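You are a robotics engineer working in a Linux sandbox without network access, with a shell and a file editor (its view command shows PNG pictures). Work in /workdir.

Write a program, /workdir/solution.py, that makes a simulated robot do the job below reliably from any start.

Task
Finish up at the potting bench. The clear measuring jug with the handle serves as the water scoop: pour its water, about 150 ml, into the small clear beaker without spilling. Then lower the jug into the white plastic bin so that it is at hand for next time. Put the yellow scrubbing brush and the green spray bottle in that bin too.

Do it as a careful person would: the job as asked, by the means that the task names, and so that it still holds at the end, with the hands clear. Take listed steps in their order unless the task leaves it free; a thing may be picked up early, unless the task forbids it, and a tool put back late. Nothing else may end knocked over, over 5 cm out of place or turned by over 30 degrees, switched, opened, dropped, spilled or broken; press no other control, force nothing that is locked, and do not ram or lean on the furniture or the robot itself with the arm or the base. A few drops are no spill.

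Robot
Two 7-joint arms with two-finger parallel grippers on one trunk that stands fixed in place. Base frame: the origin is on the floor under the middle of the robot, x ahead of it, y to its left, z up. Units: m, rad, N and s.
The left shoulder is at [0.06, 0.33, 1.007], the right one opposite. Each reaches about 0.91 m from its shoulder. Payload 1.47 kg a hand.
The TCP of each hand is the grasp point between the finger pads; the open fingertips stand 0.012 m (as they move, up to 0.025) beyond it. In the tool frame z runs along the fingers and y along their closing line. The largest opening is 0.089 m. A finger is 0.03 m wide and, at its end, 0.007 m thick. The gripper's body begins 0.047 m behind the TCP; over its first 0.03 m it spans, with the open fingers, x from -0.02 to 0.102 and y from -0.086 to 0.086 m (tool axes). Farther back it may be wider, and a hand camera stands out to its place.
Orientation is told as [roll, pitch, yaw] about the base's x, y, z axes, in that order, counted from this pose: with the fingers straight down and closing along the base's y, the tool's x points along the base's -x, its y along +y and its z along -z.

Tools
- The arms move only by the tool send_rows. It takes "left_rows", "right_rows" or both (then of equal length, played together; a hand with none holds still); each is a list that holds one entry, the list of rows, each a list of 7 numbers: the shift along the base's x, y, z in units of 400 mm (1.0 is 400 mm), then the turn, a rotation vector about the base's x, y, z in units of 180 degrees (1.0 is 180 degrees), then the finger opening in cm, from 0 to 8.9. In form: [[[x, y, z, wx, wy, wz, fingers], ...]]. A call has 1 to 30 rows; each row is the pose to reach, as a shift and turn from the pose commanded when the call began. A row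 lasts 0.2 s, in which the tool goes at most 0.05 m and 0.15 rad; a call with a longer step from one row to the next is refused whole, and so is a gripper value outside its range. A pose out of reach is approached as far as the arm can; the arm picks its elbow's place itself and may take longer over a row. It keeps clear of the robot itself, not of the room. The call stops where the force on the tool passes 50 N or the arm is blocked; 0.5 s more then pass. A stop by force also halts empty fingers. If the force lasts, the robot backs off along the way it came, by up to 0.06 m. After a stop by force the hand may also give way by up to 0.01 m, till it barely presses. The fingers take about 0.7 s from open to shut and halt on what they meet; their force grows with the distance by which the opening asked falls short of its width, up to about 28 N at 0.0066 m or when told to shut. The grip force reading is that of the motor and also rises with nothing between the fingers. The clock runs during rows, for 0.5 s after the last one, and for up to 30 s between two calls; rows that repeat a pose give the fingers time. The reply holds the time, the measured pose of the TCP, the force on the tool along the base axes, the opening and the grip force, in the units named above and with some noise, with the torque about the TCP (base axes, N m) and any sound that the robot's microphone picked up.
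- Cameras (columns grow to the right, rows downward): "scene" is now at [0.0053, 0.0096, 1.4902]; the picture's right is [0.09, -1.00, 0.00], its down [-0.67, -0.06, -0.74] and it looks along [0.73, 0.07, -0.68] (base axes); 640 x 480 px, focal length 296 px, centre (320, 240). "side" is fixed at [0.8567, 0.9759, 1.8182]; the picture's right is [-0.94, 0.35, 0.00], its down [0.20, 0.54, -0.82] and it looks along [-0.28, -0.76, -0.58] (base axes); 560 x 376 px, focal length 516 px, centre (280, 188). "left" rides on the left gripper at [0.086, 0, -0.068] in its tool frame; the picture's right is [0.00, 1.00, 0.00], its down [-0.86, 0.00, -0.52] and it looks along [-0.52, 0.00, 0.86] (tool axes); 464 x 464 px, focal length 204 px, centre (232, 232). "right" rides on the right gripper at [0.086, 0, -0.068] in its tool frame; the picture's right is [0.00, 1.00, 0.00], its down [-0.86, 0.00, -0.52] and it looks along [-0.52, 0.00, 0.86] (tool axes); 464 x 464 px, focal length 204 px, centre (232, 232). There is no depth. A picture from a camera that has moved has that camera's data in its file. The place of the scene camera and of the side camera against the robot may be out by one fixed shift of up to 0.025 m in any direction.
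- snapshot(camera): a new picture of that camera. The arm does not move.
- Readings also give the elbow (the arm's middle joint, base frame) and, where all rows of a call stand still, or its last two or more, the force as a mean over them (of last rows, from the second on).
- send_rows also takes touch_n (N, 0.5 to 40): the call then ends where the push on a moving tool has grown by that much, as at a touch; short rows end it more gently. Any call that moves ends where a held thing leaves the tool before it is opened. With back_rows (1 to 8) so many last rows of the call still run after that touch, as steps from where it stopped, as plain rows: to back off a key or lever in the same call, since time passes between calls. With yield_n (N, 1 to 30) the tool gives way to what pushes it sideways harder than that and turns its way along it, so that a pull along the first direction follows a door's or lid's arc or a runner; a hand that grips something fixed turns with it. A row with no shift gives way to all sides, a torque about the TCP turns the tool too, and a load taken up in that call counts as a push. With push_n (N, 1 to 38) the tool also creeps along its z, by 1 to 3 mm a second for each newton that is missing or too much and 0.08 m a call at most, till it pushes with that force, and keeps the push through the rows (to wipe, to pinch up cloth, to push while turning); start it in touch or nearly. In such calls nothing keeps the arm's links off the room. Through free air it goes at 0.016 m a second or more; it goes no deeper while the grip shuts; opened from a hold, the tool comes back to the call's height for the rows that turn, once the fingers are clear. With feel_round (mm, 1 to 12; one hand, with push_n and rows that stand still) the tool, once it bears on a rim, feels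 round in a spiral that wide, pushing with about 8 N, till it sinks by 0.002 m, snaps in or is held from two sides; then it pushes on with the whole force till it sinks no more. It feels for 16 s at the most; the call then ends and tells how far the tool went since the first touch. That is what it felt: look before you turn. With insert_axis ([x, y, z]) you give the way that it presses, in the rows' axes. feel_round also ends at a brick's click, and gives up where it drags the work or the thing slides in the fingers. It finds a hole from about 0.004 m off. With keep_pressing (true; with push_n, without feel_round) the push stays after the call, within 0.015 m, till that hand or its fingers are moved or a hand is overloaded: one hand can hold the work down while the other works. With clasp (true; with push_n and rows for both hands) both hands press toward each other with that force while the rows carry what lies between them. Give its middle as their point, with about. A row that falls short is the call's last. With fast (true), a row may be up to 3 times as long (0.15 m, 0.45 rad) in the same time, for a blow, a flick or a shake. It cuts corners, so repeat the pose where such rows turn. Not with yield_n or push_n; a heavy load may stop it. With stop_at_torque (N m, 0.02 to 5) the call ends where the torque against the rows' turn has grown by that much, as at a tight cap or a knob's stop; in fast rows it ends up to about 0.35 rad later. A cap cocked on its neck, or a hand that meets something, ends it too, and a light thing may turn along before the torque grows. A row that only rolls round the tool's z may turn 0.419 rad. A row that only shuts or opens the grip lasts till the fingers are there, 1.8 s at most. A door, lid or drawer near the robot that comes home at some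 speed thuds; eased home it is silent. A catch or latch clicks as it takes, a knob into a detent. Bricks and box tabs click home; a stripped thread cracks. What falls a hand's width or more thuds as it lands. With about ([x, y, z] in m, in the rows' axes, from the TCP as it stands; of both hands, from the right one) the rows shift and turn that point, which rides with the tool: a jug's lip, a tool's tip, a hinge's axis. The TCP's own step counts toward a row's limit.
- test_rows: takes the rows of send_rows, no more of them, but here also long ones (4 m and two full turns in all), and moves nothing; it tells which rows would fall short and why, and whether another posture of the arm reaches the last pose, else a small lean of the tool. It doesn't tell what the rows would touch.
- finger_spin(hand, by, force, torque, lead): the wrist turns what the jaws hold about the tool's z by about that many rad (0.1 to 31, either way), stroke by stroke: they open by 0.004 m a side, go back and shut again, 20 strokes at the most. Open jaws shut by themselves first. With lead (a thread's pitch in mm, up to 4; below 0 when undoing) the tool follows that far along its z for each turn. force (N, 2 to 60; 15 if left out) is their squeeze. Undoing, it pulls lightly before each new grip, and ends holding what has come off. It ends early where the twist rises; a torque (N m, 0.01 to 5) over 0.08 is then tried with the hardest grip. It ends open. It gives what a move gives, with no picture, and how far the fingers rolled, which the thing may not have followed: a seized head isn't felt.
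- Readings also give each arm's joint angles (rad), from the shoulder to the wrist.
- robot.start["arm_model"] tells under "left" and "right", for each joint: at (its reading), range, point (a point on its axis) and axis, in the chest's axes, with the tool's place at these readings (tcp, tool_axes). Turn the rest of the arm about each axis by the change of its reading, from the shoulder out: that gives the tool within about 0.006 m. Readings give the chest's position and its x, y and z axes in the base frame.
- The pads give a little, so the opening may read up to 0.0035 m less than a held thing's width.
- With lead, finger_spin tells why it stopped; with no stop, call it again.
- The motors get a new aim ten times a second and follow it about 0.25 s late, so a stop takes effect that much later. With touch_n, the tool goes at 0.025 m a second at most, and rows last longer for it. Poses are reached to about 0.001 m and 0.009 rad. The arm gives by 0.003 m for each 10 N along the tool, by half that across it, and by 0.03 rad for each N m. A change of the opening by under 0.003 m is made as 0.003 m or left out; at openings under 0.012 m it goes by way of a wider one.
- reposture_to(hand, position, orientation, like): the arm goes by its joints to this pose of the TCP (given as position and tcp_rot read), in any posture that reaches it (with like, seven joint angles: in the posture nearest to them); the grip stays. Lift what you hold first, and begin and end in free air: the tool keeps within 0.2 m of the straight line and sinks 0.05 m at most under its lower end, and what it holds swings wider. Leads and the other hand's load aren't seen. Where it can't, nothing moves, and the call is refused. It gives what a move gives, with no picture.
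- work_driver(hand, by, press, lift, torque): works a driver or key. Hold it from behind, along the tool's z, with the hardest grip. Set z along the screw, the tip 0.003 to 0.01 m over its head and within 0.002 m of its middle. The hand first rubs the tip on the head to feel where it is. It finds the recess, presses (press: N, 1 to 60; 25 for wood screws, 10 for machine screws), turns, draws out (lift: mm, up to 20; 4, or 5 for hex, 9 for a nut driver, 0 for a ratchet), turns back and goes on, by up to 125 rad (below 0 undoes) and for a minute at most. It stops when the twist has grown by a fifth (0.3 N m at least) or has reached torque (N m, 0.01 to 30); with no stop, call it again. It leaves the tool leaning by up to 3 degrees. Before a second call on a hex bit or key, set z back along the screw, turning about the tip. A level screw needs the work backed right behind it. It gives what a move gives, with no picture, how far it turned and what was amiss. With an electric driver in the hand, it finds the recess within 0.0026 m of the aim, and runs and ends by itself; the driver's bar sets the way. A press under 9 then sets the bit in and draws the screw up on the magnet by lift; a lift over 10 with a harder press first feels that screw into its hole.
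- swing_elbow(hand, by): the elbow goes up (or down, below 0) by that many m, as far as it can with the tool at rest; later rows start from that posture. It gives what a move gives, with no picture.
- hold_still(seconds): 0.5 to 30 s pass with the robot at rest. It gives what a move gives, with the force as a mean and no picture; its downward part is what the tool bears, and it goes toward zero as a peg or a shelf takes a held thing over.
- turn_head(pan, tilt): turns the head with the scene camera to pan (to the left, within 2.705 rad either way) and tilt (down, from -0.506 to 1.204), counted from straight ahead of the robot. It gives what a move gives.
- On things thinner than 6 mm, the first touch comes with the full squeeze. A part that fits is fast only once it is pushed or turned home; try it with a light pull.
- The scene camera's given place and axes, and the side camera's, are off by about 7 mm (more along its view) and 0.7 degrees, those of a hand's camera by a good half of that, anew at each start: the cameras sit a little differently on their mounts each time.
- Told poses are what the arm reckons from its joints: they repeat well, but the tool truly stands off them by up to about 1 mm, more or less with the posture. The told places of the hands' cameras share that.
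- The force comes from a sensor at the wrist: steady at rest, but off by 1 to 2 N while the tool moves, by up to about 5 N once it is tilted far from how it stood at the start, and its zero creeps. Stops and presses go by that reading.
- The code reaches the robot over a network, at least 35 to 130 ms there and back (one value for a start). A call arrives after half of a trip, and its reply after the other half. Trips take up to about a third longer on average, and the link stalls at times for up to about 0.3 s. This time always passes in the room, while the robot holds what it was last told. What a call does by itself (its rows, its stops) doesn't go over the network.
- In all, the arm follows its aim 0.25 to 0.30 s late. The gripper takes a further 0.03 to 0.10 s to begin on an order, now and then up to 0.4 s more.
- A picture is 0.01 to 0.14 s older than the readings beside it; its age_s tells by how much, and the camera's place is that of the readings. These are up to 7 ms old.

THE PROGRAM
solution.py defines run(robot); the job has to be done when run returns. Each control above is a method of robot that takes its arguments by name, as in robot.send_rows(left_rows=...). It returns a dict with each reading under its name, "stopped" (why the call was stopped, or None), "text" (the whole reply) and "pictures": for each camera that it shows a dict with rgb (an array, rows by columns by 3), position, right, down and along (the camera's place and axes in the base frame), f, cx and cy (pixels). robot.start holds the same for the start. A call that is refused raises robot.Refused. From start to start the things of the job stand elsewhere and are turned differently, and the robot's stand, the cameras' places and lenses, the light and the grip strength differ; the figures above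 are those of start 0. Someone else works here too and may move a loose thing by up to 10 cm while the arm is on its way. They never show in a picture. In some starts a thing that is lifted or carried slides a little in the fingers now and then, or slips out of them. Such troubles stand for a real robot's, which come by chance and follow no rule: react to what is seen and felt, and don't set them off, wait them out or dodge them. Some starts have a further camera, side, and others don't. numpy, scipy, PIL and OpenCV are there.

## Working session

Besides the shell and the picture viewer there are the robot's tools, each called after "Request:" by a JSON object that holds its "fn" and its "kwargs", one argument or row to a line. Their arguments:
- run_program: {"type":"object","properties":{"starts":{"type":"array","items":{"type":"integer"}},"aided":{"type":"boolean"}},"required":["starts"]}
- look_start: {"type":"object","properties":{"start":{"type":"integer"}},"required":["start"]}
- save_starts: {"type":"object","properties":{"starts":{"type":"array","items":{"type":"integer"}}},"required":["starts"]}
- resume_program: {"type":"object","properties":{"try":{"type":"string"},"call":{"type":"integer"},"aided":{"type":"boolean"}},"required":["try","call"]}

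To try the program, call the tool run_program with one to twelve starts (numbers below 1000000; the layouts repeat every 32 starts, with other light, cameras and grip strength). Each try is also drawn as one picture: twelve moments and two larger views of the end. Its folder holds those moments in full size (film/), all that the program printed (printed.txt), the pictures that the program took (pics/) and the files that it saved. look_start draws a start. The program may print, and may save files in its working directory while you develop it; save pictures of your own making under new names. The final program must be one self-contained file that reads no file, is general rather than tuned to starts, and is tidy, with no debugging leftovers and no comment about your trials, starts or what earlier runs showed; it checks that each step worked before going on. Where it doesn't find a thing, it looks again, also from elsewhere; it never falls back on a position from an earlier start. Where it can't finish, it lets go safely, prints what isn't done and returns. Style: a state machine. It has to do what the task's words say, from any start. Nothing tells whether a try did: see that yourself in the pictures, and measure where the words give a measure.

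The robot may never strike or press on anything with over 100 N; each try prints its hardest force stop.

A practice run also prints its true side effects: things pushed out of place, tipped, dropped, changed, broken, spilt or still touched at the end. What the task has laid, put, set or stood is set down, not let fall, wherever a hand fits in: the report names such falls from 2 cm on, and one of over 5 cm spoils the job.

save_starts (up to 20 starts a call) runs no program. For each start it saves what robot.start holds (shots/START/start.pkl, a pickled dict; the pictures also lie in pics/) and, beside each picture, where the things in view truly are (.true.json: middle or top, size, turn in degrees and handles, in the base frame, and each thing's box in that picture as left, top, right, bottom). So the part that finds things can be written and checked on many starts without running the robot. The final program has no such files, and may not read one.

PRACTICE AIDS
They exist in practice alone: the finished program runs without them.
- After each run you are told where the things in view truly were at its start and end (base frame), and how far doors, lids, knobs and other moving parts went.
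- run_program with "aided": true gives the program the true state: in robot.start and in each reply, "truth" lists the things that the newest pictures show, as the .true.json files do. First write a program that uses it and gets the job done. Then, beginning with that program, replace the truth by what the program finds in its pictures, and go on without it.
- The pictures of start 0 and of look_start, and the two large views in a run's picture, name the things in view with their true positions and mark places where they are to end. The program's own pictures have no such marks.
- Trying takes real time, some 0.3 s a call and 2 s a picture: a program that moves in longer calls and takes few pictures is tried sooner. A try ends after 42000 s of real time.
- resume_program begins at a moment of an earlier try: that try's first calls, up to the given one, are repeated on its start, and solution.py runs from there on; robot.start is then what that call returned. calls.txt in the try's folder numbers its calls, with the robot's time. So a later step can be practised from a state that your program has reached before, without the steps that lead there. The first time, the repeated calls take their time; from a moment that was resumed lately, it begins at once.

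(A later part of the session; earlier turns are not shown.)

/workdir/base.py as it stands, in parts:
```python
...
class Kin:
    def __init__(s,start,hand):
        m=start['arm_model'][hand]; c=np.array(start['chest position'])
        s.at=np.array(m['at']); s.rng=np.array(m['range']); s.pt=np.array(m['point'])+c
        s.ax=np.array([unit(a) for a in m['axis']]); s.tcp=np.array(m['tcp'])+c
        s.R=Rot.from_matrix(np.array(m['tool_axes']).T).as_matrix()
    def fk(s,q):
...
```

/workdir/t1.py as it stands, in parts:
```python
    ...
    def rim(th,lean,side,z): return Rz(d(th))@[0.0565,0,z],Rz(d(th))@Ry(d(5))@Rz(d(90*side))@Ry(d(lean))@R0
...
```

View /workdir/v/a.png

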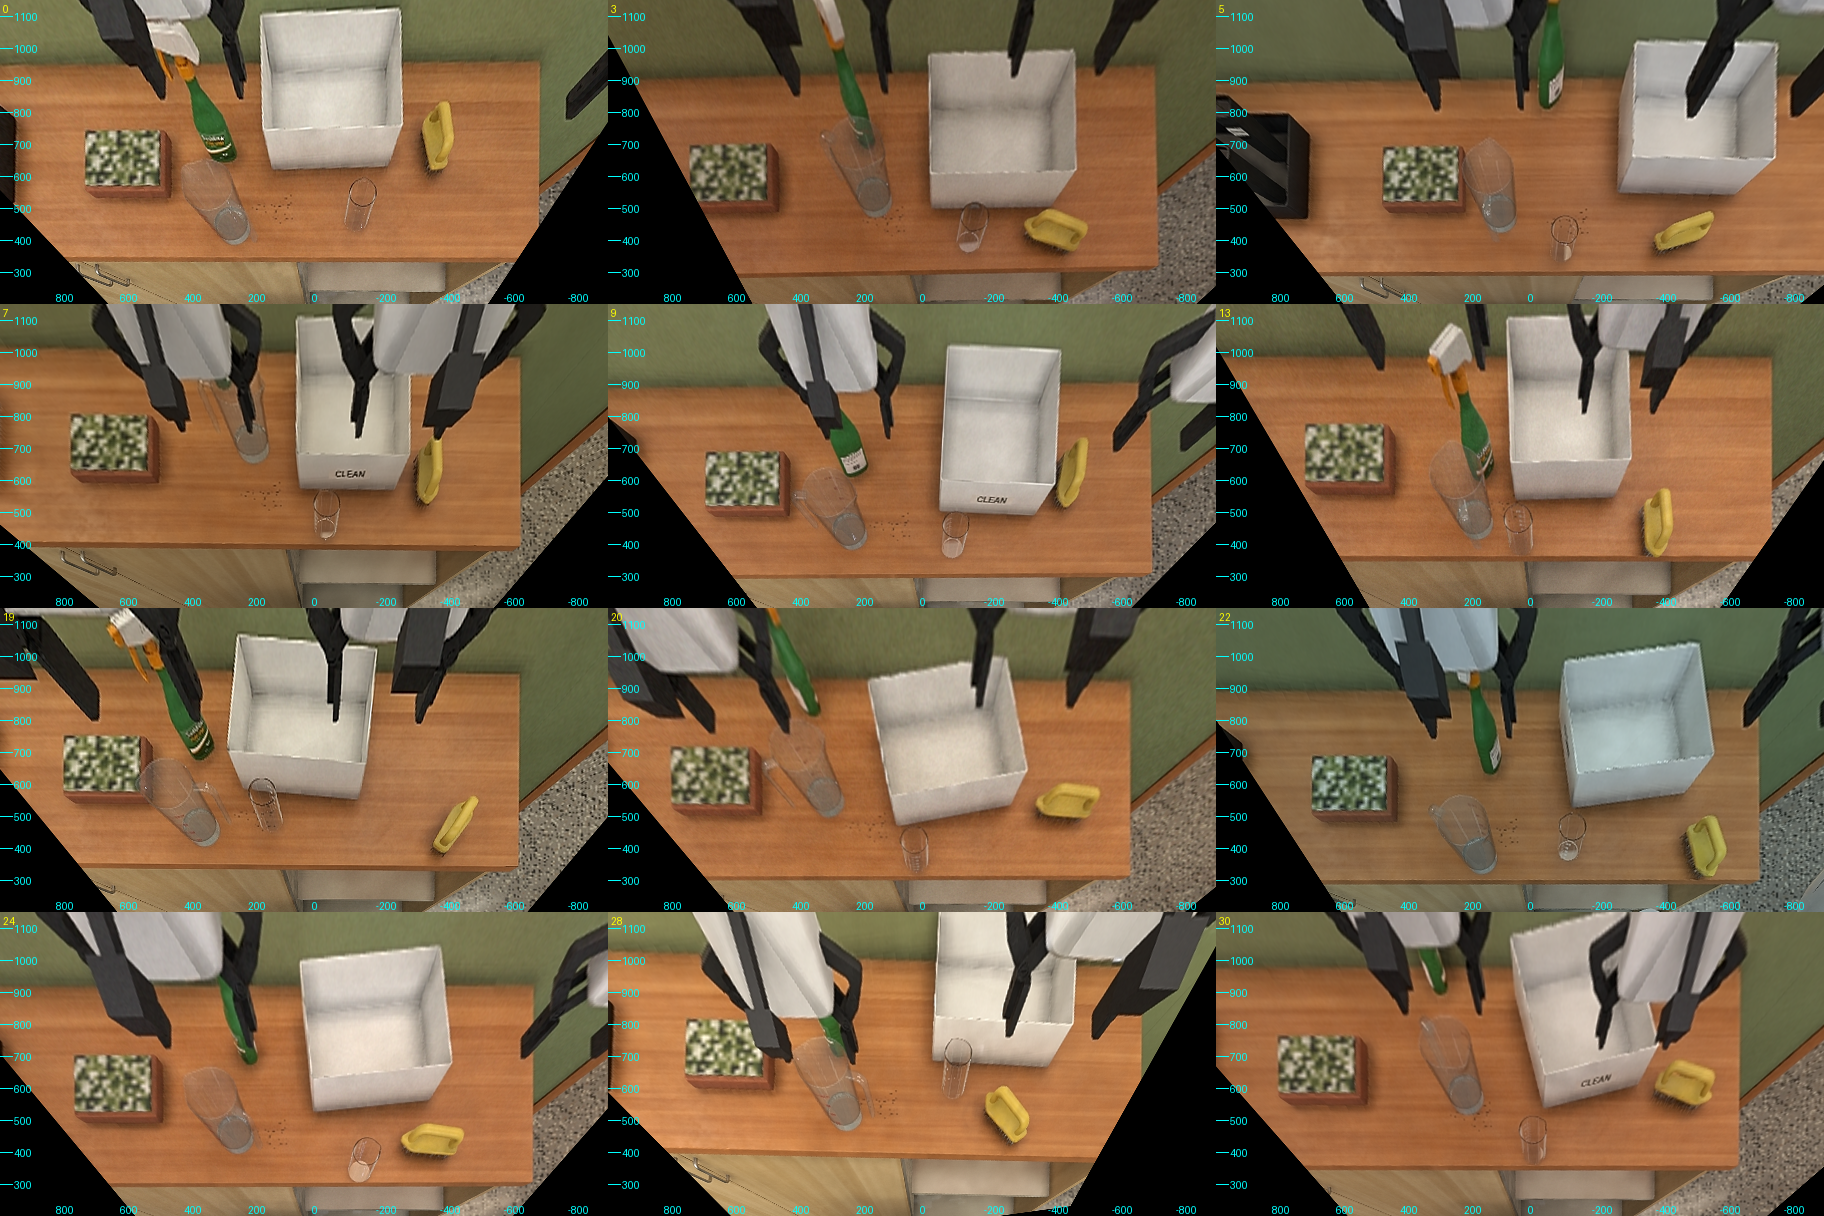

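```bash
mkdir -p /workdir/src; cd /workdir/src; cat > a_geometry.py <<'E'
"""Potting bench: pour the jug's water into the beaker, then put jug, brush and spray bottle in the bin.

The things are found by fitting their known shapes to the camera pictures. Every move is first played
through on a model of the arm, to keep it within reach and clear of the room. A state machine (Job)
runs the steps, checks each one, and goes back to looking whenever a check fails.
"""
import itertools
from dataclasses import dataclass, field, replace

import cv2
import numpy as np
from scipy import ndimage
from scipy.spatial.transform import Rotation

BENCH = 0.90          # height of the bench top
BENCH_DEPTH = 0.60
BIN_FLOOR = 0.004     # thickness of the bin's floor
HANDS = ("left", "right")
rad = np.radians


# ---------------------------------------------------------------- poses (4 x 4, in batches)

def shift(x=0.0, y=0.0, z=0.0):
    xyz = np.stack(np.broadcast_arrays(x, y, z), -1)
    out = np.tile(np.eye(4), xyz.shape[:-1] + (1, 1))
    out[..., :3, 3] = xyz
    return out


def turn(vector):
    vector = np.asarray(vector, float)
    out = np.tile(np.eye(4), vector.shape[:-1] + (1, 1))
    out[..., :3, :3] = Rotation.from_rotvec(vector.reshape(-1, 3)).as_matrix().reshape(vector.shape + (3,))
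    return out


def turn_x(angle):
    return turn(np.multiply.outer(angle, (1, 0, 0)))


def turn_y(angle):
    return turn(np.multiply.outer(angle, (0, 1, 0)))


def turn_z(angle):
    return turn(np.multiply.outer(angle, (0, 0, 1)))


def place(x, y, z, yaw=0.0):
    return shift(x, y, z) @ turn_z(yaw)


def invert(pose):
    return np.linalg.inv(pose)


def carry_points(pose, points):
    return points @ np.swapaxes(pose[..., :3, :3], -1, -2) + pose[..., None, :3, 3]


def difference(start, end):
    """The shift and the rotation vector, in base axes, that lead from one pose to another."""
    spin = end[..., :3, :3] @ np.swapaxes(start[..., :3, :3], -1, -2)
    vector = Rotation.from_matrix(spin.reshape(-1, 3, 3)).as_rotvec().reshape(spin.shape[:-1])
    return end[..., :3, 3] - start[..., :3, 3], vector


def advance(start, move, spin):
    out = turn(spin) @ start
    out[..., :3, 3] = start[..., :3, 3] + move
    return out


def yaw_of(pose):
    return np.arctan2(pose[..., 1, 0], pose[..., 0, 0])


def tilt_of(pose):
    return np.arccos(np.clip(pose[..., 2, 2], -1, 1))


def wrap(angle):
    return (angle + np.pi) % (2 * np.pi) - np.pi


def length(vector):
    return np.linalg.norm(vector, axis=-1)


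def combinations(*values):
    return np.array(list(itertools.product(*values)), float).T


FINGERS_DOWN = turn_y(np.pi)


# ---------------------------------------------------------------- the things' shapes

def ring(z, a, b=None, count=16, x=0.0):
    angle = np.linspace(0, 2 * np.pi, count, endpoint=False)
    return np.c_[x + a * np.cos(angle), (b or a) * np.sin(angle), np.full(count, z)]


def prism(outline, half_width):
    """An outline in the xz plane, drawn out along y."""
    return np.array([(x, side * half_width, z) for x, z in outline for side in (-1, 1)])


def rod(start, end, radius):
    ball = np.vstack([ring(radius * np.sin(a), radius * np.cos(a), count=8) for a in rad([-65, -25, 0, 25, 65])])
    return np.vstack([ball + start, ball + end])


def line(corners, step):
    """Evenly spaced points along a chain of corners."""
    corners = np.asarray(corners, float)
    run = np.r_[0, np.cumsum(length(np.diff(corners, axis=0)))]
    at = np.linspace(0, run[-1], int(run[-1] / step) + 2)
    return np.stack([np.interp(at, run, column) for column in corners.T], -1)


def thin_out(points, count):
    chosen = [int(np.argmax(length(points - points.mean(0))))]
    distance = length(points - points[chosen[0]])
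    while len(chosen) < count:
        chosen.append(int(np.argmax(distance)))
        distance = np.minimum(distance, length(points - points[chosen[-1]]))
    return points[chosen]


def hull_points(parts, count):
    """Points spread over a body that is made of convex parts."""
    between = [(part[:, None] * share + part[None] * (1 - share)).reshape(-1, 3)
               for part in parts for share in (0.25, 0.5)]
    return thin_out(np.vstack(between), count)


@dataclass
class Shape:
    """A kind of thing. Its frame stands in the middle of its foot, z up."""
    label: str
    solids: list                                  # for clearance: (middle, half sizes, corner radius)
    points: np.ndarray = None                     # for clearance when it is carried
    parts: list = field(default_factory=list)     # what it looks like: (colour, corners of a convex part)


JUG_HEIGHT, JUG_RIM, JUG_FOOT = 0.145, 0.0593, 0.047
JUG_LIP = np.array([-0.0715, 0.0, 0.143])
BEAKER_HEIGHT, BEAKER_RIM = 0.095, 0.0345
BIN_HALF, BIN_HEIGHT = np.array([0.15, 0.18]), 0.10


def jug_rim():
    """The rim, from the lip round to the lip. The handle is at +x."""
    angle = rad(np.linspace(138, 0, 24))
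    spout = [JUG_LIP, (-0.0703, 0.005, 0.143), (-0.0660, 0.0125, 0.1435), (-0.056, 0.0255, 0.1445)]
    half = np.vstack([spout, np.c_[JUG_RIM * np.cos(angle), JUG_RIM * np.sin(angle), np.full(24, JUG_HEIGHT)]])
    return np.vstack([half, half[-2::-1] * (1, -1, 1)])


JUG_HANDLE = np.array([(0.059, 0, 0.131), (0.082, 0, 0.131), (0.092, 0, 0.126), (0.096, 0, 0.115), (0.093, 0, 0.026)])


def jug_shape():
    wall = [ring(z, JUG_FOOT + (JUG_RIM - JUG_FOOT) * z / JUG_HEIGHT) for z in (0, 0.035, 0.07, 0.105)]
    points = np.vstack(wall + [line(jug_rim(), 0.02), line(JUG_HANDLE + (0.005, 0, 0), 0.02)])
    return Shape("jug", [((0, 0, 0.0725), (0.06, 0.06, 0.0725), 0.06),
                         ((0.015, 0, 0.08), (0.087, 0.012, 0.065), 0.005)], points)


def brush_shape():
    half = [(-0.0815, 0.012), (-0.074, 0.023), (0.038, 0.0315), (0.058, 0.024), (0.0815, 0.004)]
    block = np.array([(x, side * y, z) for x, y in half for side in (-1, 1) for z in (0.022, 0.036)])
    bar = [(-0.066, 0, 0.040), (-0.062, 0, 0.060), (-0.048, 0, 0.072), (0.030, 0, 0.072), (0.046, 0, 0.060),
           (0.054, 0, 0.040)]
    parts = [block] + [rod(a, b, 0.012) for a, b in zip(bar, bar[1:])]
    points = hull_points([np.vstack([block, block * (0.97, 0.95, 0)])] + parts[1:], 70)
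    return Shape("brush", [((0, 0, 0.018), (0.082, 0.032, 0.018), 0.015),
                           ((-0.008, 0, 0.06), (0.072, 0.012, 0.024), 0.01)],
                 points, [("yellow", part) for part in parts])


def bottle_shape():
    """The nozzle and the trigger are at -x."""
    body = np.vstack([ring(0, 0.038, 0.023), ring(0.008, 0.041, 0.026), ring(0.07, 0.041, 0.026),
                      ring(0.085, 0.037, 0.024), ring(0.13, 0.0135)])
    neck = np.vstack([ring(0.13, 0.0135), ring(0.152, 0.0135)])
    collar = np.vstack([ring(0.152, 0.0175), ring(0.172, 0.0175), ring(0.186, 0.013)])
    trigger = prism([(-0.033, 0.196), (-0.043, 0.196), (-0.048, 0.168), (-0.045, 0.149), (-0.039, 0.149)], 0.005)
    nozzle = prism([(-0.057, 0.203), (-0.057, 0.221), (-0.044, 0.221), (-0.044, 0.203)], 0.009)
    head = prism([(-0.044, 0.225), (0.022, 0.222), (0.033, 0.214), (0.036, 0.187), (-0.015, 0.19),
                  (-0.044, 0.198)], 0.0135)
    tail = prism([(0.033, 0.214), (0.042, 0.176), (0.036, 0.174), (0.02, 0.187)], 0.0135)
    parts = [("green", body), ("green", neck), ("orange", collar), ("orange", trigger), ("orange", nozzle),
             ("white", head), ("white", tail)]
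    return Shape("spray bottle", [((0, 0, 0.05), (0.042, 0.027, 0.05), 0.022),
                                  ((0, 0, 0.125), (0.028, 0.02, 0.025), 0.018),
                                  ((-0.0075, 0, 0.187), (0.05, 0.016, 0.038), 0.005)],
                 hull_points([part for _, part in parts], 70), parts)


def bin_shape():
    (a, b), h = BIN_HALF, BIN_HEIGHT / 2
    walls = [((side * (a - 0.003), 0, h), (0.003, b, h), 0.0) for side in (-1, 1)]
    walls += [((0, side * (b - 0.003), h), (a, 0.003, h), 0.0) for side in (-1, 1)]
    corners = combinations((-a, a), (-b, b), (0, BIN_HEIGHT)).T
    return Shape("bin", walls, parts=[("white", corners)])


SHAPES = {"jug": jug_shape(), "brush": brush_shape(), "bottle": bottle_shape(), "bin": bin_shape(),
          "beaker": Shape("beaker", [((0, 0, BEAKER_HEIGHT / 2), (0.037, 0.037, BEAKER_HEIGHT / 2), 0.037)])}


def solids_at(name, pose):
    return [(pose @ shift(*middle), np.array(half), radius) for middle, half, radius in SHAPES[name].solids]


def box_solid(low, high):
    low, high = np.array(low, float), np.array(high, float)
    return shift(*(low + high) / 2), (high - low) / 2, 0.0


def post_solid(middle, radius, half_height):
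    return shift(*middle), np.array([radius, radius, half_height]), radius


def clearance(points, radii, solids, horizon=0.06):
    """The least gap between each set of balls (sets, balls, 3) and the solids, up to the horizon."""
    least = np.full(len(points), horizon, np.float32)
    points = points.astype(np.float32)
    middle = (points.max(1) + points.min(1)) / 2
    spread = length(points.max(1) - middle) + np.max(radii)

    def distance(at, pose, half, radius):
        local = np.abs((at - pose[:3, 3].astype(np.float32)) @ pose[:3, :3].astype(np.float32))
        x, y = local[..., 0] - np.float32(half[0] - radius), local[..., 1] - np.float32(half[1] - radius)
        side = np.hypot(np.maximum(x, 0), np.maximum(y, 0)) + np.minimum(np.maximum(x, y), 0) - np.float32(radius)
        top = local[..., 2] - np.float32(half[2])
        return np.hypot(np.maximum(side, 0), np.maximum(top, 0)) + np.minimum(np.maximum(side, top), 0)

    for solid in solids:
        near = distance(middle, *solid) - spread < least
        if near.any():
            least[near] = np.minimum(least[near], (distance(points[near], *solid) - radii).min(1))
    return least


@dataclass
class World:
    """What is known of the room: the bench's edges, the things' poses, and patches of low clutter."""
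    front: float
    right_end: float
    things: dict
    clutter: list

    @property
    def wall(self):
        return self.front + BENCH_DEPTH

    def furniture(self):
        return [box_solid((self.front, self.right_end, 0.0), (self.wall, 3.0, BENCH)),
                post_solid((0, 0, 1.1), 0.05, 0.5), box_solid((-0.2, -0.5, 0.0), (0.2, 0.5, 0.75))]

    def obstacles(self, without=None):
        solids = [box_solid((self.wall, -3.0, 0.0), (self.wall + 1, 3.0, 3.0))] + self.clutter
        for name, pose in self.things.items():
            if name != without:
                solids += solids_at(name, pose)
        return solids

    def moved(self, name, pose):
        return replace(self, things={**self.things, name: pose})

    def in_bin(self, name):
        local = carry_points(invert(self.things["bin"]) @ self.things[name], SHAPES[name].points)
        low = local[local[:, 2] < BIN_HEIGHT]
        return len(low) > 0 and bool((np.abs(low[:, :2]) < BIN_HALF + 0.012).all())


E
cat > b_arm.py <<'E'
# ---------------------------------------------------------------- the arm

def hand_balls(opening):
    """Balls (x, y, z, radius in the tool frame) that cover the fingers and the gripper's body."""
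    y = opening / 2
    balls = [(x, side * (y + 0.005), z, 0.006) for side in (-1, 1) for x in (-0.01, 0.01)
             for z in (0.018, 0.0, -0.018)]
    for side in (-1, 1):
        balls += [(0, side * (y + 0.014), -0.04, 0.016), (0, side * (y + 0.026), -0.064, 0.017),
                  (0, side * 0.035, -0.09, 0.033)]
    return np.array(balls)


HAND_BALLS = hand_balls(0.056)
WRIST_BALLS = np.array([(0.086, 0, -0.07, 0.025), (0.06, 0, -0.105, 0.018), (-0.043, 0, -0.11, 0.022),
                        (0, 0, -0.125, 0.052), (0, 0, -0.165, 0.05), (0, 0, -0.205, 0.05), (0, 0, -0.25, 0.06)])
FOREARM = np.array([0.0, 0.075, 0.15, 0.225, 0.3])     # balls on the forearm, counted from the wrist
LINK_RADII = np.r_[WRIST_BALLS[:, 3], 0.065, 0.062, 0.058, 0.055, 0.06, 0.085]


class Arm:
    """The kinematics of one arm. Joint angles come in batches (count, 7)."""

    def __init__(self, start, hand):
        model, chest = start["arm_model"][hand], np.array(start["chest position"])
        self.hand = hand
        self.outward = 1.0 if hand == "left" else -1.0
        self.zero = np.array(model["at"])
        self.points = np.array(model["point"]) + chest
        self.axes = np.array(model["axis"]) / length(np.array(model["axis"]))[:, None]
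        self.tool = shift(*(np.array(model["tcp"]) + chest))
        self.tool[:3, :3] = Rotation.from_matrix(np.array(model["tool_axes"]).T).as_matrix()
        self.cross = [np.cross(np.eye(3), axis) for axis in self.axes]
        self.shoulder = self.points[0]
        self.forearm_sign = np.sign((self.points[3] - self.points[4]) @ self.axes[4])
        # The limits keep the elbow from locking straight and the hand from folding onto the arm.
        self.low, self.high = np.array(model["range"]).T
        self.low[[3, 5]] = 0.55, -1.3
        self.high[[3, 5]] = 2.95, 2.75

    def forward(self, joints):
        """The tool's pose, and each joint's point and axis."""
        spin, move = np.tile(np.eye(3), (len(joints), 1, 1)), np.zeros((len(joints), 3))
        points, axes = np.empty((2, len(joints), 7, 3))
        angles = (joints - self.zero)[:, :, None, None]
        for i, cross in enumerate(self.cross):
            points[:, i], axes[:, i] = spin @ self.points[i] + move, spin @ self.axes[i]
            spin = spin @ (np.eye(3) + np.sin(angles[:, i]) * cross + (1 - np.cos(angles[:, i])) * (cross @ cross))
            move = points[:, i] - spin @ self.points[i]
        tool = shift(*move.T)
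        tool[:, :3, :3] = spin
        return tool @ self.tool, points, axes

    def correction(self, joints, target, damping=1e-5):
        """The least change of the joints that takes the tool to the target, as the robot's control picks it."""
        tool, points, axes = self.forward(joints)
        move, spin = difference(tool, target)
        error = np.c_[move, 0.3 * spin]
        rates = np.concatenate([np.cross(axes, tool[:, None, :3, 3] - points), 0.3 * axes], 2)
        normal = np.swapaxes(rates, 1, 2) @ rates + damping * np.eye(6)
        return (rates @ np.linalg.solve(normal, error[..., None]))[..., 0], length(error)

    def postures(self, targets, elbows=(-0.7, 0.0, 0.7), wrists=(-1.3, 0.0, 1.3)):
        """Postures that reach the targets: the index of the target, and the joints."""
        index, elbow, wrist = combinations(range(len(targets)), elbows, wrists)
        index = index.astype(int)
        targets = targets[index]
        reach = targets[:, :3, 3] - 0.25 * targets[:, :3, 2] - self.shoulder
        joints = np.tile([0.0, -0.1, 0.0, 1.6, 0.0, 1.1, 0.0], (len(index), 1))
        joints[:, 0] = self.axes[0, 2] * (np.arctan2(reach[:, 1], reach[:, 0]) + elbow)
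        joints[:, 2] = -self.axes[0, 2] * elbow
        joints[:, 4] = wrist
        for _ in range(30):
            change, error = self.correction(joints, targets, 1e-3)
            joints += change * np.minimum(1, 0.5 / (np.abs(change).max(1, keepdims=True) + 1e-9))
            joints[:, 6] = wrap(joints[:, 6])
            joints[:, :6] = np.clip(joints[:, :6], self.low[:6] + 0.1, self.high[:6] - 0.1)
        good = (error < 0.001) & (self.joint_room(joints) > 0.09)
        _, first = np.unique(np.c_[index, np.round(joints / 0.5)][good], axis=0, return_index=True)
        return index[good][first], joints[good][first]

    def joint_room(self, joints):
        return np.minimum(joints - self.low, self.high - joints).min(-1)

    def balls(self, joints):
        """The tool's pose, and the middles of the balls of the hand and of the links."""
        tool, points, axes = self.forward(joints)
        forearm = points[:, 4, None] + self.forearm_sign * FOREARM[:, None] * axes[:, 4, None]
        links = np.concatenate([carry_points(tool, WRIST_BALLS[:, :3]), forearm, points[:, 3, None]], 1)
        return tool, carry_points(tool, HAND_BALLS[:, :3]), links

    def solids(self, joints):
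        """This arm as an obstacle to the other one."""
        _, hand, links = self.balls(joints[None])
        balls = list(zip(links[0], LINK_RADII)) + [(hand[0].mean(0), 0.08), ((links[0, -1] + self.shoulder) / 2, 0.09)]
        return [post_solid(middle, radius, radius) for middle, radius in balls] + [self.column()]

    def column(self):
        return post_solid(self.shoulder - (0, 0, 0.1), 0.075, 0.18)

    def posture_at(self, x, y, z, heading, lean):
        """A plain posture with the camera on top. Positive y and heading lie to the arm's own side."""
        target = place(x, self.outward * y, z, self.outward * heading) @ turn_y(-lean) @ turn_x(np.pi)
        return self.postures(target[None], (0.0,), (0.0,))[1][0]


E
cat > c_plan.py <<'E'
# ---------------------------------------------------------------- ways to grip

@dataclass
class Grip:
    tool: np.ndarray       # the tool's pose in the thing's frame
    way_out: np.ndarray    # the direction, in the thing's frame, from which the hand comes
    opening: float         # of the fingers, before and after
    width: float           # what they read when shut on it
    cost: float

    def backed_off(self, distance):
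        return shift(*self.way_out * distance) @ self.tool


def make_grip(tool, opening, width, cost, rise=0.0):
    way_out = (0, 0, rise) - tool[:3, 2]
    return Grip(tool, way_out / length(way_out), opening, width, cost)


def jug_grip(around, lean, side, cost):
    """A pinch of the wall. It holds far more twist than a pinch of the narrow handle."""
    at = shift(0.0565, side * 0.0065 * np.sin(lean), 0.121 + 0.015 * np.sin(lean))
    tool = turn_z(around) @ at @ turn_y(rad(5)) @ turn_z(side * np.pi / 2) @ turn_y(lean) @ FINGERS_DOWN
    return make_grip(tool, 0.044, 0.007, cost, rise=0.7)


def pouring_grips():
    """Beside the handle, leaning toward the spout, so that the hand's camera has the lip in view."""
    return [jug_grip(-side * rad(around), rad(lean), side, 0.01 * abs(around - 75) + 0.02 * abs(lean - 35))
            for side in (-1, 1) for around in (50, 75, 100) for lean in (25, 35, 45)]


def jug_grips():
    return [jug_grip(rad(way * around), rad(lean), side, 0.01 * abs(lean - 25))
            for way in (-1, 1) for around in (45, 80, 115) for side in (-1, 1) for lean in (5, 25, 45)]


def brush_grips():
    return [make_grip(place(-0.006, 0, 0.072, end) @ turn_y(rad(lean)) @ FINGERS_DOWN, 0.056, 0.023,
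                      0.015 * abs(lean - 10), rise=0.5)
            for end in (0, np.pi) for lean in (-15, 0, 15, 30, 45)]


def bottle_grips():
    """By the flat sides of the head, above the trigger, or else by the collar."""
    grips = []
    for end, lean in itertools.product((0, np.pi), (-15, 0, 20, 40, 55, 70)):
        x = -0.014 * np.sin(rad(lean)) if end else 0.0
        grips.append(make_grip(place(x, 0, 0.206, end) @ turn_y(rad(lean)) @ FINGERS_DOWN, 0.056, 0.027,
                               0.005 * abs(lean - 30), rise=0.3))
    for side, around in itertools.product((-1, 1), (70, 90)):
        grips.append(make_grip(place(0, 0, 0.152, side * rad(around)) @ turn_y(rad(78)) @ FINGERS_DOWN,
                               0.05, 0.034, 3.0))
    return grips


def grips_for(name):
    return {"jug": jug_grips, "brush": brush_grips, "bottle": bottle_grips}[name]()


# ---------------------------------------------------------------- planning

HOVER, CLOSE_BY = 0.13, 0.06      # how far from its grip the hand stops to look
LOW_CARRY, HIGH_CARRY, HIGHEST_CARRY = 0.045, 0.122, 0.175
# The lip during the pour: the jug's tilt in degrees, how far short of the beaker's middle, how high over its rim.
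POUR_PATH = np.array([(20, 0.05, 0.085), (45, 0.025, 0.045), (60, 0.012, 0.026), (80, 0.012, 0.022),
                      (102, 0.008, 0.022)])
POUR_PATH[:, 0] = rad(POUR_PATH[:, 0])


def pouring_pose(beaker, heading, extra, tilt):
    """The jug's pose at a tilt. Its handle points along the heading; the lip is raised by the extra height."""
    back, up = (np.interp(tilt, POUR_PATH[:, 0], POUR_PATH[:, i]) for i in (1, 2))
    over = place(beaker[0, 3], beaker[1, 3], BENCH + BEAKER_HEIGHT + extra, heading)
    return over @ shift(back, 0, up) @ turn_y(-tilt) @ shift(*-JUG_LIP)


class Plans:
    """Alternatives that are played through together: arrays with one entry for each."""

    def __init__(self, **columns):
        self.__dict__.update(columns)

    def __len__(self):
        return len(self.cost)

    def __getitem__(self, index):
        return Plans(**{name: column[index] for name, column in vars(self).items()})

    def branch(self, **options):
        """Each alternative once with each of the options."""
        count = len(next(iter(options.values())))
        out = self[np.repeat(np.arange(len(self)), count)]
        vars(out).update({name: np.asarray(values)[np.tile(np.arange(count), len(self))]
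                          for name, values in options.items()})
        return out

    def best(self, count, kinds=None, guess=0.0):
        """The cheapest ones, but spread over the kinds."""
        cost = self.cost + guess
        order = np.argsort(cost)
        if kinds is not None:
            seen = {}
            rank = [next(seen.setdefault(kind, itertools.count())) for kind in kinds[order].tolist()]
            order = order[np.argsort(cost[order] + 0.7 * np.array(rank), kind="stable")]
        return self[order[:count]]


class Planner:
    """Plays moves through for one arm and one thing, in a world with the other arm at rest."""

    def __init__(self, arm, world, other_arm, name=None):
        self.arm, self.world, self.name = arm, world, name
        self.around = world.obstacles(without=name) + other_arm + [arm.column()]
        self.room = self.around + world.furniture()
        self.target = solids_at(name, world.things[name]) if name in world.things else []

    def gap(self, joints, grip=None, standing=False):
        """The least gap to the room, of the arm and of the thing held with the grip."""
        tool, hand, links = self.arm.balls(joints)
        gap = np.minimum(clearance(hand, HAND_BALLS[:, 3], self.room),
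                         clearance(links, LINK_RADII, self.room + (self.target if standing else [])))
        if grip is not None:
            gap = np.minimum(gap, clearance(carry_points(tool @ invert(grip), SHAPES[self.name].points), 0.0,
                                            self.around))
        return gap

    def may_reach(self, tools):
        """A quick test that sorts out poses beyond the arm's length."""
        wrist = tools[..., :3, 3] - 0.247 * tools[..., :3, 2] - self.arm.shoulder
        along = np.sum(wrist * tools[..., :3, 2], -1)
        across = np.sqrt(np.maximum(np.sum(wrist ** 2, -1) - along ** 2, 0))
        return np.hypot(along, across - 0.076) < 0.645

    def play(self, plans, route, holding=False, standing=False):
        """Follows each route (alternatives, poses, 4, 4) in straight lines; keeps and prices those that work."""
        good = self.may_reach(route).all(1)
        plans, route = plans[good], route[good]
        if not len(plans):
            return plans
        joints, grips = plans.joints.copy(), plans.grip if holding else None
        first_gap = self.gap(joints, grips, standing)
        least_gap = np.minimum(0.006, first_gap - 0.002)     # what starts out closer may not get closer still
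        least_room = np.minimum(0.07, self.arm.joint_room(joints) - 0.02)
        gap, room, travel = np.full(len(plans), 1.0), np.full(len(plans), 1.0), np.zeros(len(plans))
        route = np.concatenate([self.arm.forward(joints)[0][:, None], route], 1)
        alive = np.ones(len(plans), bool)
        for leg in range(route.shape[1] - 1):
            move, spin = difference(route[:, leg], route[:, leg + 1])
            steps = np.ceil(np.maximum(length(move) / 0.02, length(spin) / 0.12) + 1e-6)
            for step in range(1, int(steps.max()) + 1):
                now = np.flatnonzero(alive & (steps >= step))
                if not len(now):
                    break
                share = (step / steps[now])[:, None]
                target = advance(route[now, leg], share * move[now], share * spin[now])
                change, _ = self.arm.correction(joints[now], target)
                rest, error = self.arm.correction(joints[now] + change, target)
                joints[now] += change + rest
                travel[now] += length(change)
                gap[now] = np.minimum(gap[now], self.gap(joints[now], grips[now] if holding else None, standing))
                room[now] = np.minimum(room[now], self.arm.joint_room(joints[now]))
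                alive[now] = ((error < 0.008) & (np.abs(change).max(1) < 0.45) & (gap[now] > least_gap[now])
                              & (room[now] > least_room[now]))
        plans.joints = joints
        plans.cost = (plans.cost + 0.15 * travel + 4 * np.maximum(1 - gap / 0.03, 0) ** 2
                      + 4 * np.maximum(1 - room / 0.4, 0) ** 2)
        return plans[alive]

    def swing_gap(self, start, end):
        """The least gap on the way from postures to postures by the joints."""
        share = np.linspace(0, 1, 25)[1:, None, None]
        joints = (start + share * (end - start)).reshape(-1, 7)
        _, hand, _ = self.arm.balls(joints)
        gap = np.minimum(self.gap(joints, standing=True), clearance(hand, HAND_BALLS[:, 3], self.target))
        return gap.reshape(24, -1).min(0)

    def raised(self, joints):
        """The same postures with the shoulder drawn back, which lifts the hand."""
        return joints - np.array([0, 0.45, 0, 0, 0, 0, 0])

    def swings(self, start, ends):
        """For each end posture, the postures to pass on a clear way to it, or None."""
        start = np.tile(start, (len(ends), 1))
        ways = [None] * len(ends)
        for stops in ([], [self.raised(ends)], [self.raised(start), self.raised(ends)]):
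            todo = np.flatnonzero([way is None for way in ways])
            if len(todo):
                chain = [posture[todo] for posture in [start, *stops, ends]]
                gap = np.min([self.swing_gap(a, b) for a, b in zip(chain, chain[1:])], 0)
                need = np.minimum(0.04, np.minimum(self.gap(chain[0], standing=True),
                                                   self.gap(chain[-1], standing=True)) - 0.005)
                for k in np.flatnonzero(gap > np.maximum(need, 0.0)):
                    ways[todo[k]] = [posture[k] for posture in chain[1:]]
        return ways

    def takes(self, grips, start, count=40):
        """Ways to come from the start posture and grip the thing where it stands."""
        pose = self.world.things[self.name]
        tools = np.array([grip.tool for grip in grips])
        index, joints = self.arm.postures(pose @ tools)
        plans = Plans(choice=index, grip=tools[index], joints=joints, gripping=joints.copy(),
                      cost=np.array([grip.cost for grip in grips])[index] + 0.2 * np.abs(joints[:, 2]))
        if len(plans):
            plans = plans[self.gap(joints, standing=True) > 0.006]
        hovers = pose @ np.array([grip.backed_off(HOVER) for grip in grips])
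        plans = self.play(plans, hovers[plans.choice, None], standing=True).best(2 * count, None)
        plans.hover, plans.joints = plans.joints, plans.gripping
        plans = plans[np.array([way is not None for way in self.swings(start, plans.hover)], bool)]
        plans.way_out = np.array([grip.way_out for grip in grips])[plans.choice]
        return plans.best(count, plans.choice)

    def carry_route(self, plans, goal):
        """Up to the carrying height, over to the goal while turning either way round, and down to it."""
        start = self.arm.forward(plans.joints)[0] @ invert(plans.grip)
        swing = wrap(yaw_of(goal) - yaw_of(start))
        swing = np.where(plans.long_way, swing - np.copysign(2 * np.pi, swing), swing)
        route = []
        for share in np.linspace(0, 1, 4):
            yaw = yaw_of(start) + share * swing
            tcp = (1 - share) * (start @ plans.grip)[:, :3, 3] + share * (goal @ plans.grip)[:, :3, 3]
            upright = turn_z(yaw) @ plans.grip
            upright[:, :2, 3] = tcp[:, :2]
            upright[:, 2, 3] += BENCH + plans.height
            route.append(upright)
        return np.stack(route + [goal @ plans.grip], 1)

    def carries(self, plans, goal_of, heights, count):
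        """Adds the ways to carry the thing to each alternative's goal."""
        height, long_way = combinations(heights, (0, 1))
        plans = plans.branch(height=height, long_way=long_way > 0)
        if not len(plans):
            return plans
        goal = goal_of(plans)
        start = self.arm.forward(plans.joints)[0] @ invert(plans.grip)
        swing = np.abs(wrap(yaw_of(goal) - yaw_of(start)))
        swing = np.where(plans.long_way, 2 * np.pi - swing, swing)
        plans.route, plans.cost = self.carry_route(plans, goal), plans.cost + 6 * plans.height
        good = (swing < 4.5) & self.may_reach(plans.route).all(1)
        plans = plans[good].best(count, plans.kind[good], guess=0.4 * swing[good])
        return self.play(plans, plans.route, holding=True)

    def hand_fits(self, plans, poses):
        """Whether hand, wrist and thing are clear and within reach with the thing at these poses."""
        tools = poses @ plans.grip
        balls = np.vstack([HAND_BALLS, WRIST_BALLS])
        good = self.may_reach(tools)
        good[good] = clearance(carry_points(tools[good], balls[:, :3]), balls[:, 3], self.room) > 0.006
        good[good] = clearance(carry_points(poses[good], SHAPES[self.name].points), 0.0, self.around) > 0.006
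        return good

    def pours(self, plans, count=30):
        """Adds the carry to the beaker and the pour."""
        beaker = self.world.things["beaker"]
        heading, extra = combinations(rad(np.arange(0, 360, 15)), (0.0, 0.02))
        plans.kind = np.arange(len(plans))
        plans = plans.branch(heading=heading, extra=extra)
        plans.cost = plans.cost + 60 * plans.extra
        for tilt in POUR_PATH[::-1, 0]:
            plans = plans[self.hand_fits(plans, pouring_pose(beaker, plans.heading, plans.extra, tilt))]
        plans.kind = plans.kind * 100 + np.round(plans.heading / rad(30))
        plans = self.carries(plans, lambda p: pouring_pose(beaker, p.heading, p.extra, POUR_PATH[0, 0]),
                             (LOW_CARRY, HIGH_CARRY), 700)
        plans.at_beaker = plans.joints
        plans = self.pour_through(plans)
        plans.joints = plans.at_beaker
        return plans.best(count, plans.choice)

    def pour_through(self, plans):
        beaker = self.world.things["beaker"]
        route = [pouring_pose(beaker, plans.heading, plans.extra, tilt) @ plans.grip for tilt in POUR_PATH[:, 0]]
        return self.play(plans, np.stack(route, 1), holding=True)

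    def sets_down(self, plans, spots, costs, heights, count=600):
        """Adds the carry to one of the spots (poses of the thing), and the way out of the open hand."""
        plans.kind = np.arange(len(plans))
        plans = plans.branch(spot=spots, spot_cost=costs)
        plans.cost = plans.cost + plans.spot_cost
        plans = plans[self.may_reach(shift(z=min(heights)) @ plans.spot @ plans.grip)]
        plans = plans.best(6000, plans.kind)
        plans = plans[self.hand_fits(plans, plans.spot)]
        plans.kind = plans.kind * 100 + np.round(yaw_of(plans.spot) / rad(45))
        plans = self.carries(plans, lambda p: p.spot, heights, count)
        if not len(plans):
            return plans
        away = plans.spot @ shift(*(plans.way_out * HOVER).T) @ plans.grip
        return self.play(plans, away[:, None]).best(count)

    def free_spots(self, spots, margin):
        """The spots where the thing would stand clear of all else, and the gap at each."""
        gap = clearance(carry_points(spots, SHAPES[self.name].points), 0.0, self.around)
        return spots[gap > margin], gap[gap > margin]

    def bin_spots(self):
        """Free spots in the bin and their costs. The first things leave its middle to those that follow."""
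        x, y, yaw = combinations(np.linspace(-0.1, 0.1, 11), np.linspace(-0.13, 0.13, 13), rad(np.arange(0, 360, 20)))
        spots, gap = self.free_spots(self.world.things["bin"] @ place(x, y, BIN_FLOOR, yaw), 0.012)
        return spots, 4 * np.maximum(1 - gap / 0.03, 0) ** 2

    def stows(self, plans):
        return self.sets_down(plans, *self.bin_spots(), (HIGH_CARRY, HIGHEST_CARRY))


E
cd ..; cat > offline.py <<'E'
import pickle, json, glob, time, sys
exec(''.join(open(f'/workdir/src/{f}.py').read() for f in ('a_geometry','b_arm','c_plan')))
np.set_printoptions(precision=2,suppress=True,linewidth=200)
NAMES={'measuring jug':('jug',-0.015),'lab beaker':('beaker',0.002),'linen basket':('bin',0),'bench brush':('brush',0),'plant mister':('bottle',0.0075)}
def true_things(lst):
    out={}
    for t in lst:
        if t['name'] in NAMES:
            n,dx=NAMES[t['name']]; out[n]=place(t['centre'][0],t['centre'][1],t.get('foot_top_z',[BENCH])[0],rad(t['yaw']))@shift(dx,0,0)
    return out
def load(s):
    st=pickle.load(open(f'/workdir/shots/{s}/start.pkl','rb')); th={}
    for f in glob.glob(f'/workdir/shots/{s}/pics/*.true.json'): th.update(true_things(json.load(open(f))['things']))
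    return st,th
E
cat > op1.py <<'E'
from offline import *
for s in map(int,sys.argv[1:]) if len(sys.argv)>1 else range(32):
    st,th=load(s); arms={h:Arm(st,h) for h in HANDS}
    far=max(carry_points(th['bin'],SHAPES['bin'].parts[0][1])[:,0].max()+0.02,th['bottle'][0,3]+0.06,0.9)
    w=World(far-0.6,-0.65,th,[])
    park={h:arms[h].posture_at(0.2,0.62,1.27,0.6,0.3) for h in HANDS}
    look={h:arms[h].posture_at(0.40,0.33,1.27,-0.3,0.5) for h in HANDS}
    def P(h,n,w): 
        o='left' if h=='right' else 'right'; return Planner(arms[h],w,arms[o].solids(park[o]),n)
    t=time.time(); msg=f'{s}: '
    p=P('left','jug',w); a=p.takes(pouring_grips(),look['left']); b=p.pours(a) if len(a) else a
    t1=time.time()-t
    c=p.stows(b.best(8,b.choice)) if len(b) else b
    msg+=f'jug {len(a)} {len(b)} {len(c)} '
    if len(b): msg+=f'pour {b.cost[0]:.1f} '
    if len(c): msg+=f'cost {c.cost[0]:.1f} g{c.choice[0]} '; w=w.moved('jug',c.spot[0])
    else: w=w.moved('jug',w.things['bin']@shift(0,0,0))
    msg+=f'({t1:.0f},{time.time()-t:.0f}s) | '
    for h,n in (('right','brush'),('left','bottle')):
        t=time.time(); p=P(h,n,w); a=p.takes(grips_for(n),look[h],12); c=p.stows(a) if len(a) else a
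        msg+=f'{n} {len(a)} {len(c)} '
        if len(c): msg+=f'cost {c.cost[0]:.1f} g{c.choice[0]} '; w=w.moved(n,c.spot[0])
        msg+=f'({time.time()-t:.0f}s) | '
    print(msg,flush=True)
print(park,look)
E
export OMP_NUM_THREADS=1; timeout 550 python3 op1.py
```

```text
0: jug 40 30 333 pour 1.9 cost 3.4 g13 (1,1s) | brush 12 235 cost 1.7 g8 (0s) | bottle 11 2 cost 11.8 g12 (0s) | 
1: jug 5 30 164 pour 2.5 cost 6.2 g15 (0,1s) | brush 12 161 cost 1.8 g8 (0s) | bottle 12 105 cost 4.5 g13 (0s) | 
2: jug 20 30 8 pour 2.1 cost 6.5 g6 (1,1s) | brush 12 287 cost 1.6 g7 (1s) | bottle 12 60 cost 2.4 g5 (0s) | 
3: jug 40 0 0 (0,0s) | brush 12 0 (0s) | bottle 12 476 cost 1.5 g3 (1s) | 
4: jug 9 30 2 pour 1.8 cost 7.1 g7 (0,1s) | brush 12 11 cost 4.3 g8 (0s) | bottle 12 265 cost 1.7 g11 (1s) | 
5: jug 40 30 0 pour 2.0 (1,1s) | brush 12 0 (0s) | bottle 12 30 cost 5.1 g5 (0s) | 
6: jug 3 6 0 pour 3.3 (0,0s) | brush 12 3 cost 5.2 g3 (0s) | bottle 12 441 cost 1.4 g9 (1s) | 
7: jug 26 30 583 pour 1.9 cost 3.3 g7 (1,1s) | brush 12 2 cost 6.0 g3 (0s) | bottle 12 152 cost 6.6 g5 (1s) | 
8: jug 40 30 29 pour 1.4 cost 3.5 g5 (1,1s) | brush 12 6 cost 6.4 g3 (0s) | bottle 12 2 cost 8.5 g15 (0s) | 
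9: jug 40 30 583 pour 1.6 cost 3.0 g14 (1,2s) | brush 12 478 cost 1.5 g2 (1s) | bottle 12 421 cost 1.7 g4 (1s) | 
10: jug 0 0 0 (0,0s) | brush 12 0 (0s) | bottle 12 381 cost 1.6 g4 (1s) | 
11: jug 37 30 40 pour 1.5 cost 4.6 g11 (1,1s) | brush 12 34 cost 2.6 g3 (0s) | bottle 11 17 cost 6.0 g12 (0s) | 
12: jug 40 30 0 pour 2.0 (1,1s) | brush 12 0 (0s) | bottle 12 457 cost 1.7 g11 (1s) | 
13: jug 40 30 366 pour 1.6 cost 3.2 g4 (1,2s) | brush 12 225 cost 3.3 g2 (1s) | bottle 12 277 cost 1.8 g10 (1s) | 
14: jug 40 30 166 pour 1.6 cost 3.2 g13 (1,2s) | brush 12 345 cost 1.7 g7 (1s) | bottle 12 135 cost 2.1 g10 (0s) | 
15: jug 40 30 201 pour 2.1 cost 3.6 g3 (1,1s) | brush 12 0 (0s) | bottle 12 447 cost 1.6 g10 (1s) | 
16: jug 40 30 161 pour 1.3 cost 3.0 g5 (1,1s) | brush 12 0 (0s) | bottle 12 67 cost 2.1 g11 (0s) | 
17: jug 40 30 65 pour 2.3 cost 4.2 g16 (1,1s) | brush 12 316 cost 2.4 g7 (1s) | bottle 12 80 cost 2.0 g5 (0s) | 
18: jug 40 2 44 pour 2.8 cost 5.6 g15 (0,1s) | brush 12 15 cost 5.6 g2 (0s) | bottle 12 15 cost 7.9 g15 (0s) | 
19: jug 40 30 478 pour 1.7 cost 3.1 g4 (1,2s) | brush 12 18 cost 3.8 g2 (0s) | bottle 12 452 cost 1.5 g10 (1s) | 
20: jug 40 30 459 pour 1.4 cost 2.8 g13 (1,2s) | brush 12 479 cost 1.6 g2 (1s) | bottle 12 462 cost 1.5 g10 (1s) | 
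21: jug 40 30 64 pour 2.0 cost 3.7 g7 (0,1s) | brush 12 0 (0s) | bottle 12 214 cost 1.7 g5 (1s) | 
22: jug 40 30 189 pour 1.3 cost 3.1 g14 (1,1s) | brush 12 302 cost 2.3 g7 (1s) | bottle 12 33 cost 2.2 g5 (0s) | 
23: jug 13 12 563 pour 3.1 cost 4.5 g15 (1,1s) | brush 12 26 cost 3.1 g8 (0s) | bottle 12 99 cost 5.4 g13 (1s) | 
24: jug 40 8 593 pour 3.9 cost 5.5 g15 (1,2s) | brush 12 409 cost 1.6 g7 (1s) | bottle 12 188 cost 2.1 g4 (1s) | 
25: jug 40 30 588 pour 1.7 cost 3.1 g10 (1,2s) | brush 12 389 cost 1.9 g3 (1s) | bottle 12 406 cost 1.6 g11 (1s) | 
26: jug 40 30 2 pour 2.2 cost 8.5 g17 (1,1s) | brush 12 516 cost 1.7 g7 (1s) | bottle 12 3 cost 4.3 g11 (0s) | 
27: jug 40 30 20 pour 1.3 cost 3.5 g5 (1,1s) | brush 12 378 cost 1.6 g7 (1s) | bottle 12 2 cost 6.3 g5 (0s) | 
28: jug 40 10 4 pour 5.5 cost 10.5 g8 (0,1s) | brush 12 156 cost 1.9 g8 (0s) | bottle 12 0 (0s) | 
29: jug 40 30 548 pour 3.2 cost 4.8 g3 (1,2s) | brush 12 37 cost 4.5 g8 (0s) | bottle 12 147 cost 1.8 g4 (1s) | 
30: jug 40 30 498 pour 1.6 cost 3.1 g7 (1,2s) | brush 12 0 (0s) | bottle 12 400 cost 1.9 g11 (1s) | 
31: jug 38 30 589 pour 2.5 cost 3.9 g0 (1,2s) | brush 12 272 cost 2.8 g8 (1s) | bottle 7 137 cost 6.9 g13 (1s) | 
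{'left': array([-1.19, -0.52, -0.04,  1.71,  0.16,  1.71, -0.59]), 'right': array([-1.19, -0.52, -0.04,  1.71,  0.15,  1.71, -0.59])} {'left': array([-0.09, -0.66, -0.03,  1.91,  0.18,  1.43, -0.4 ]), 'right': array([-0.09, -0.66, -0.03,  1.91,  0.18,  1.43, -0.4 ])}
```

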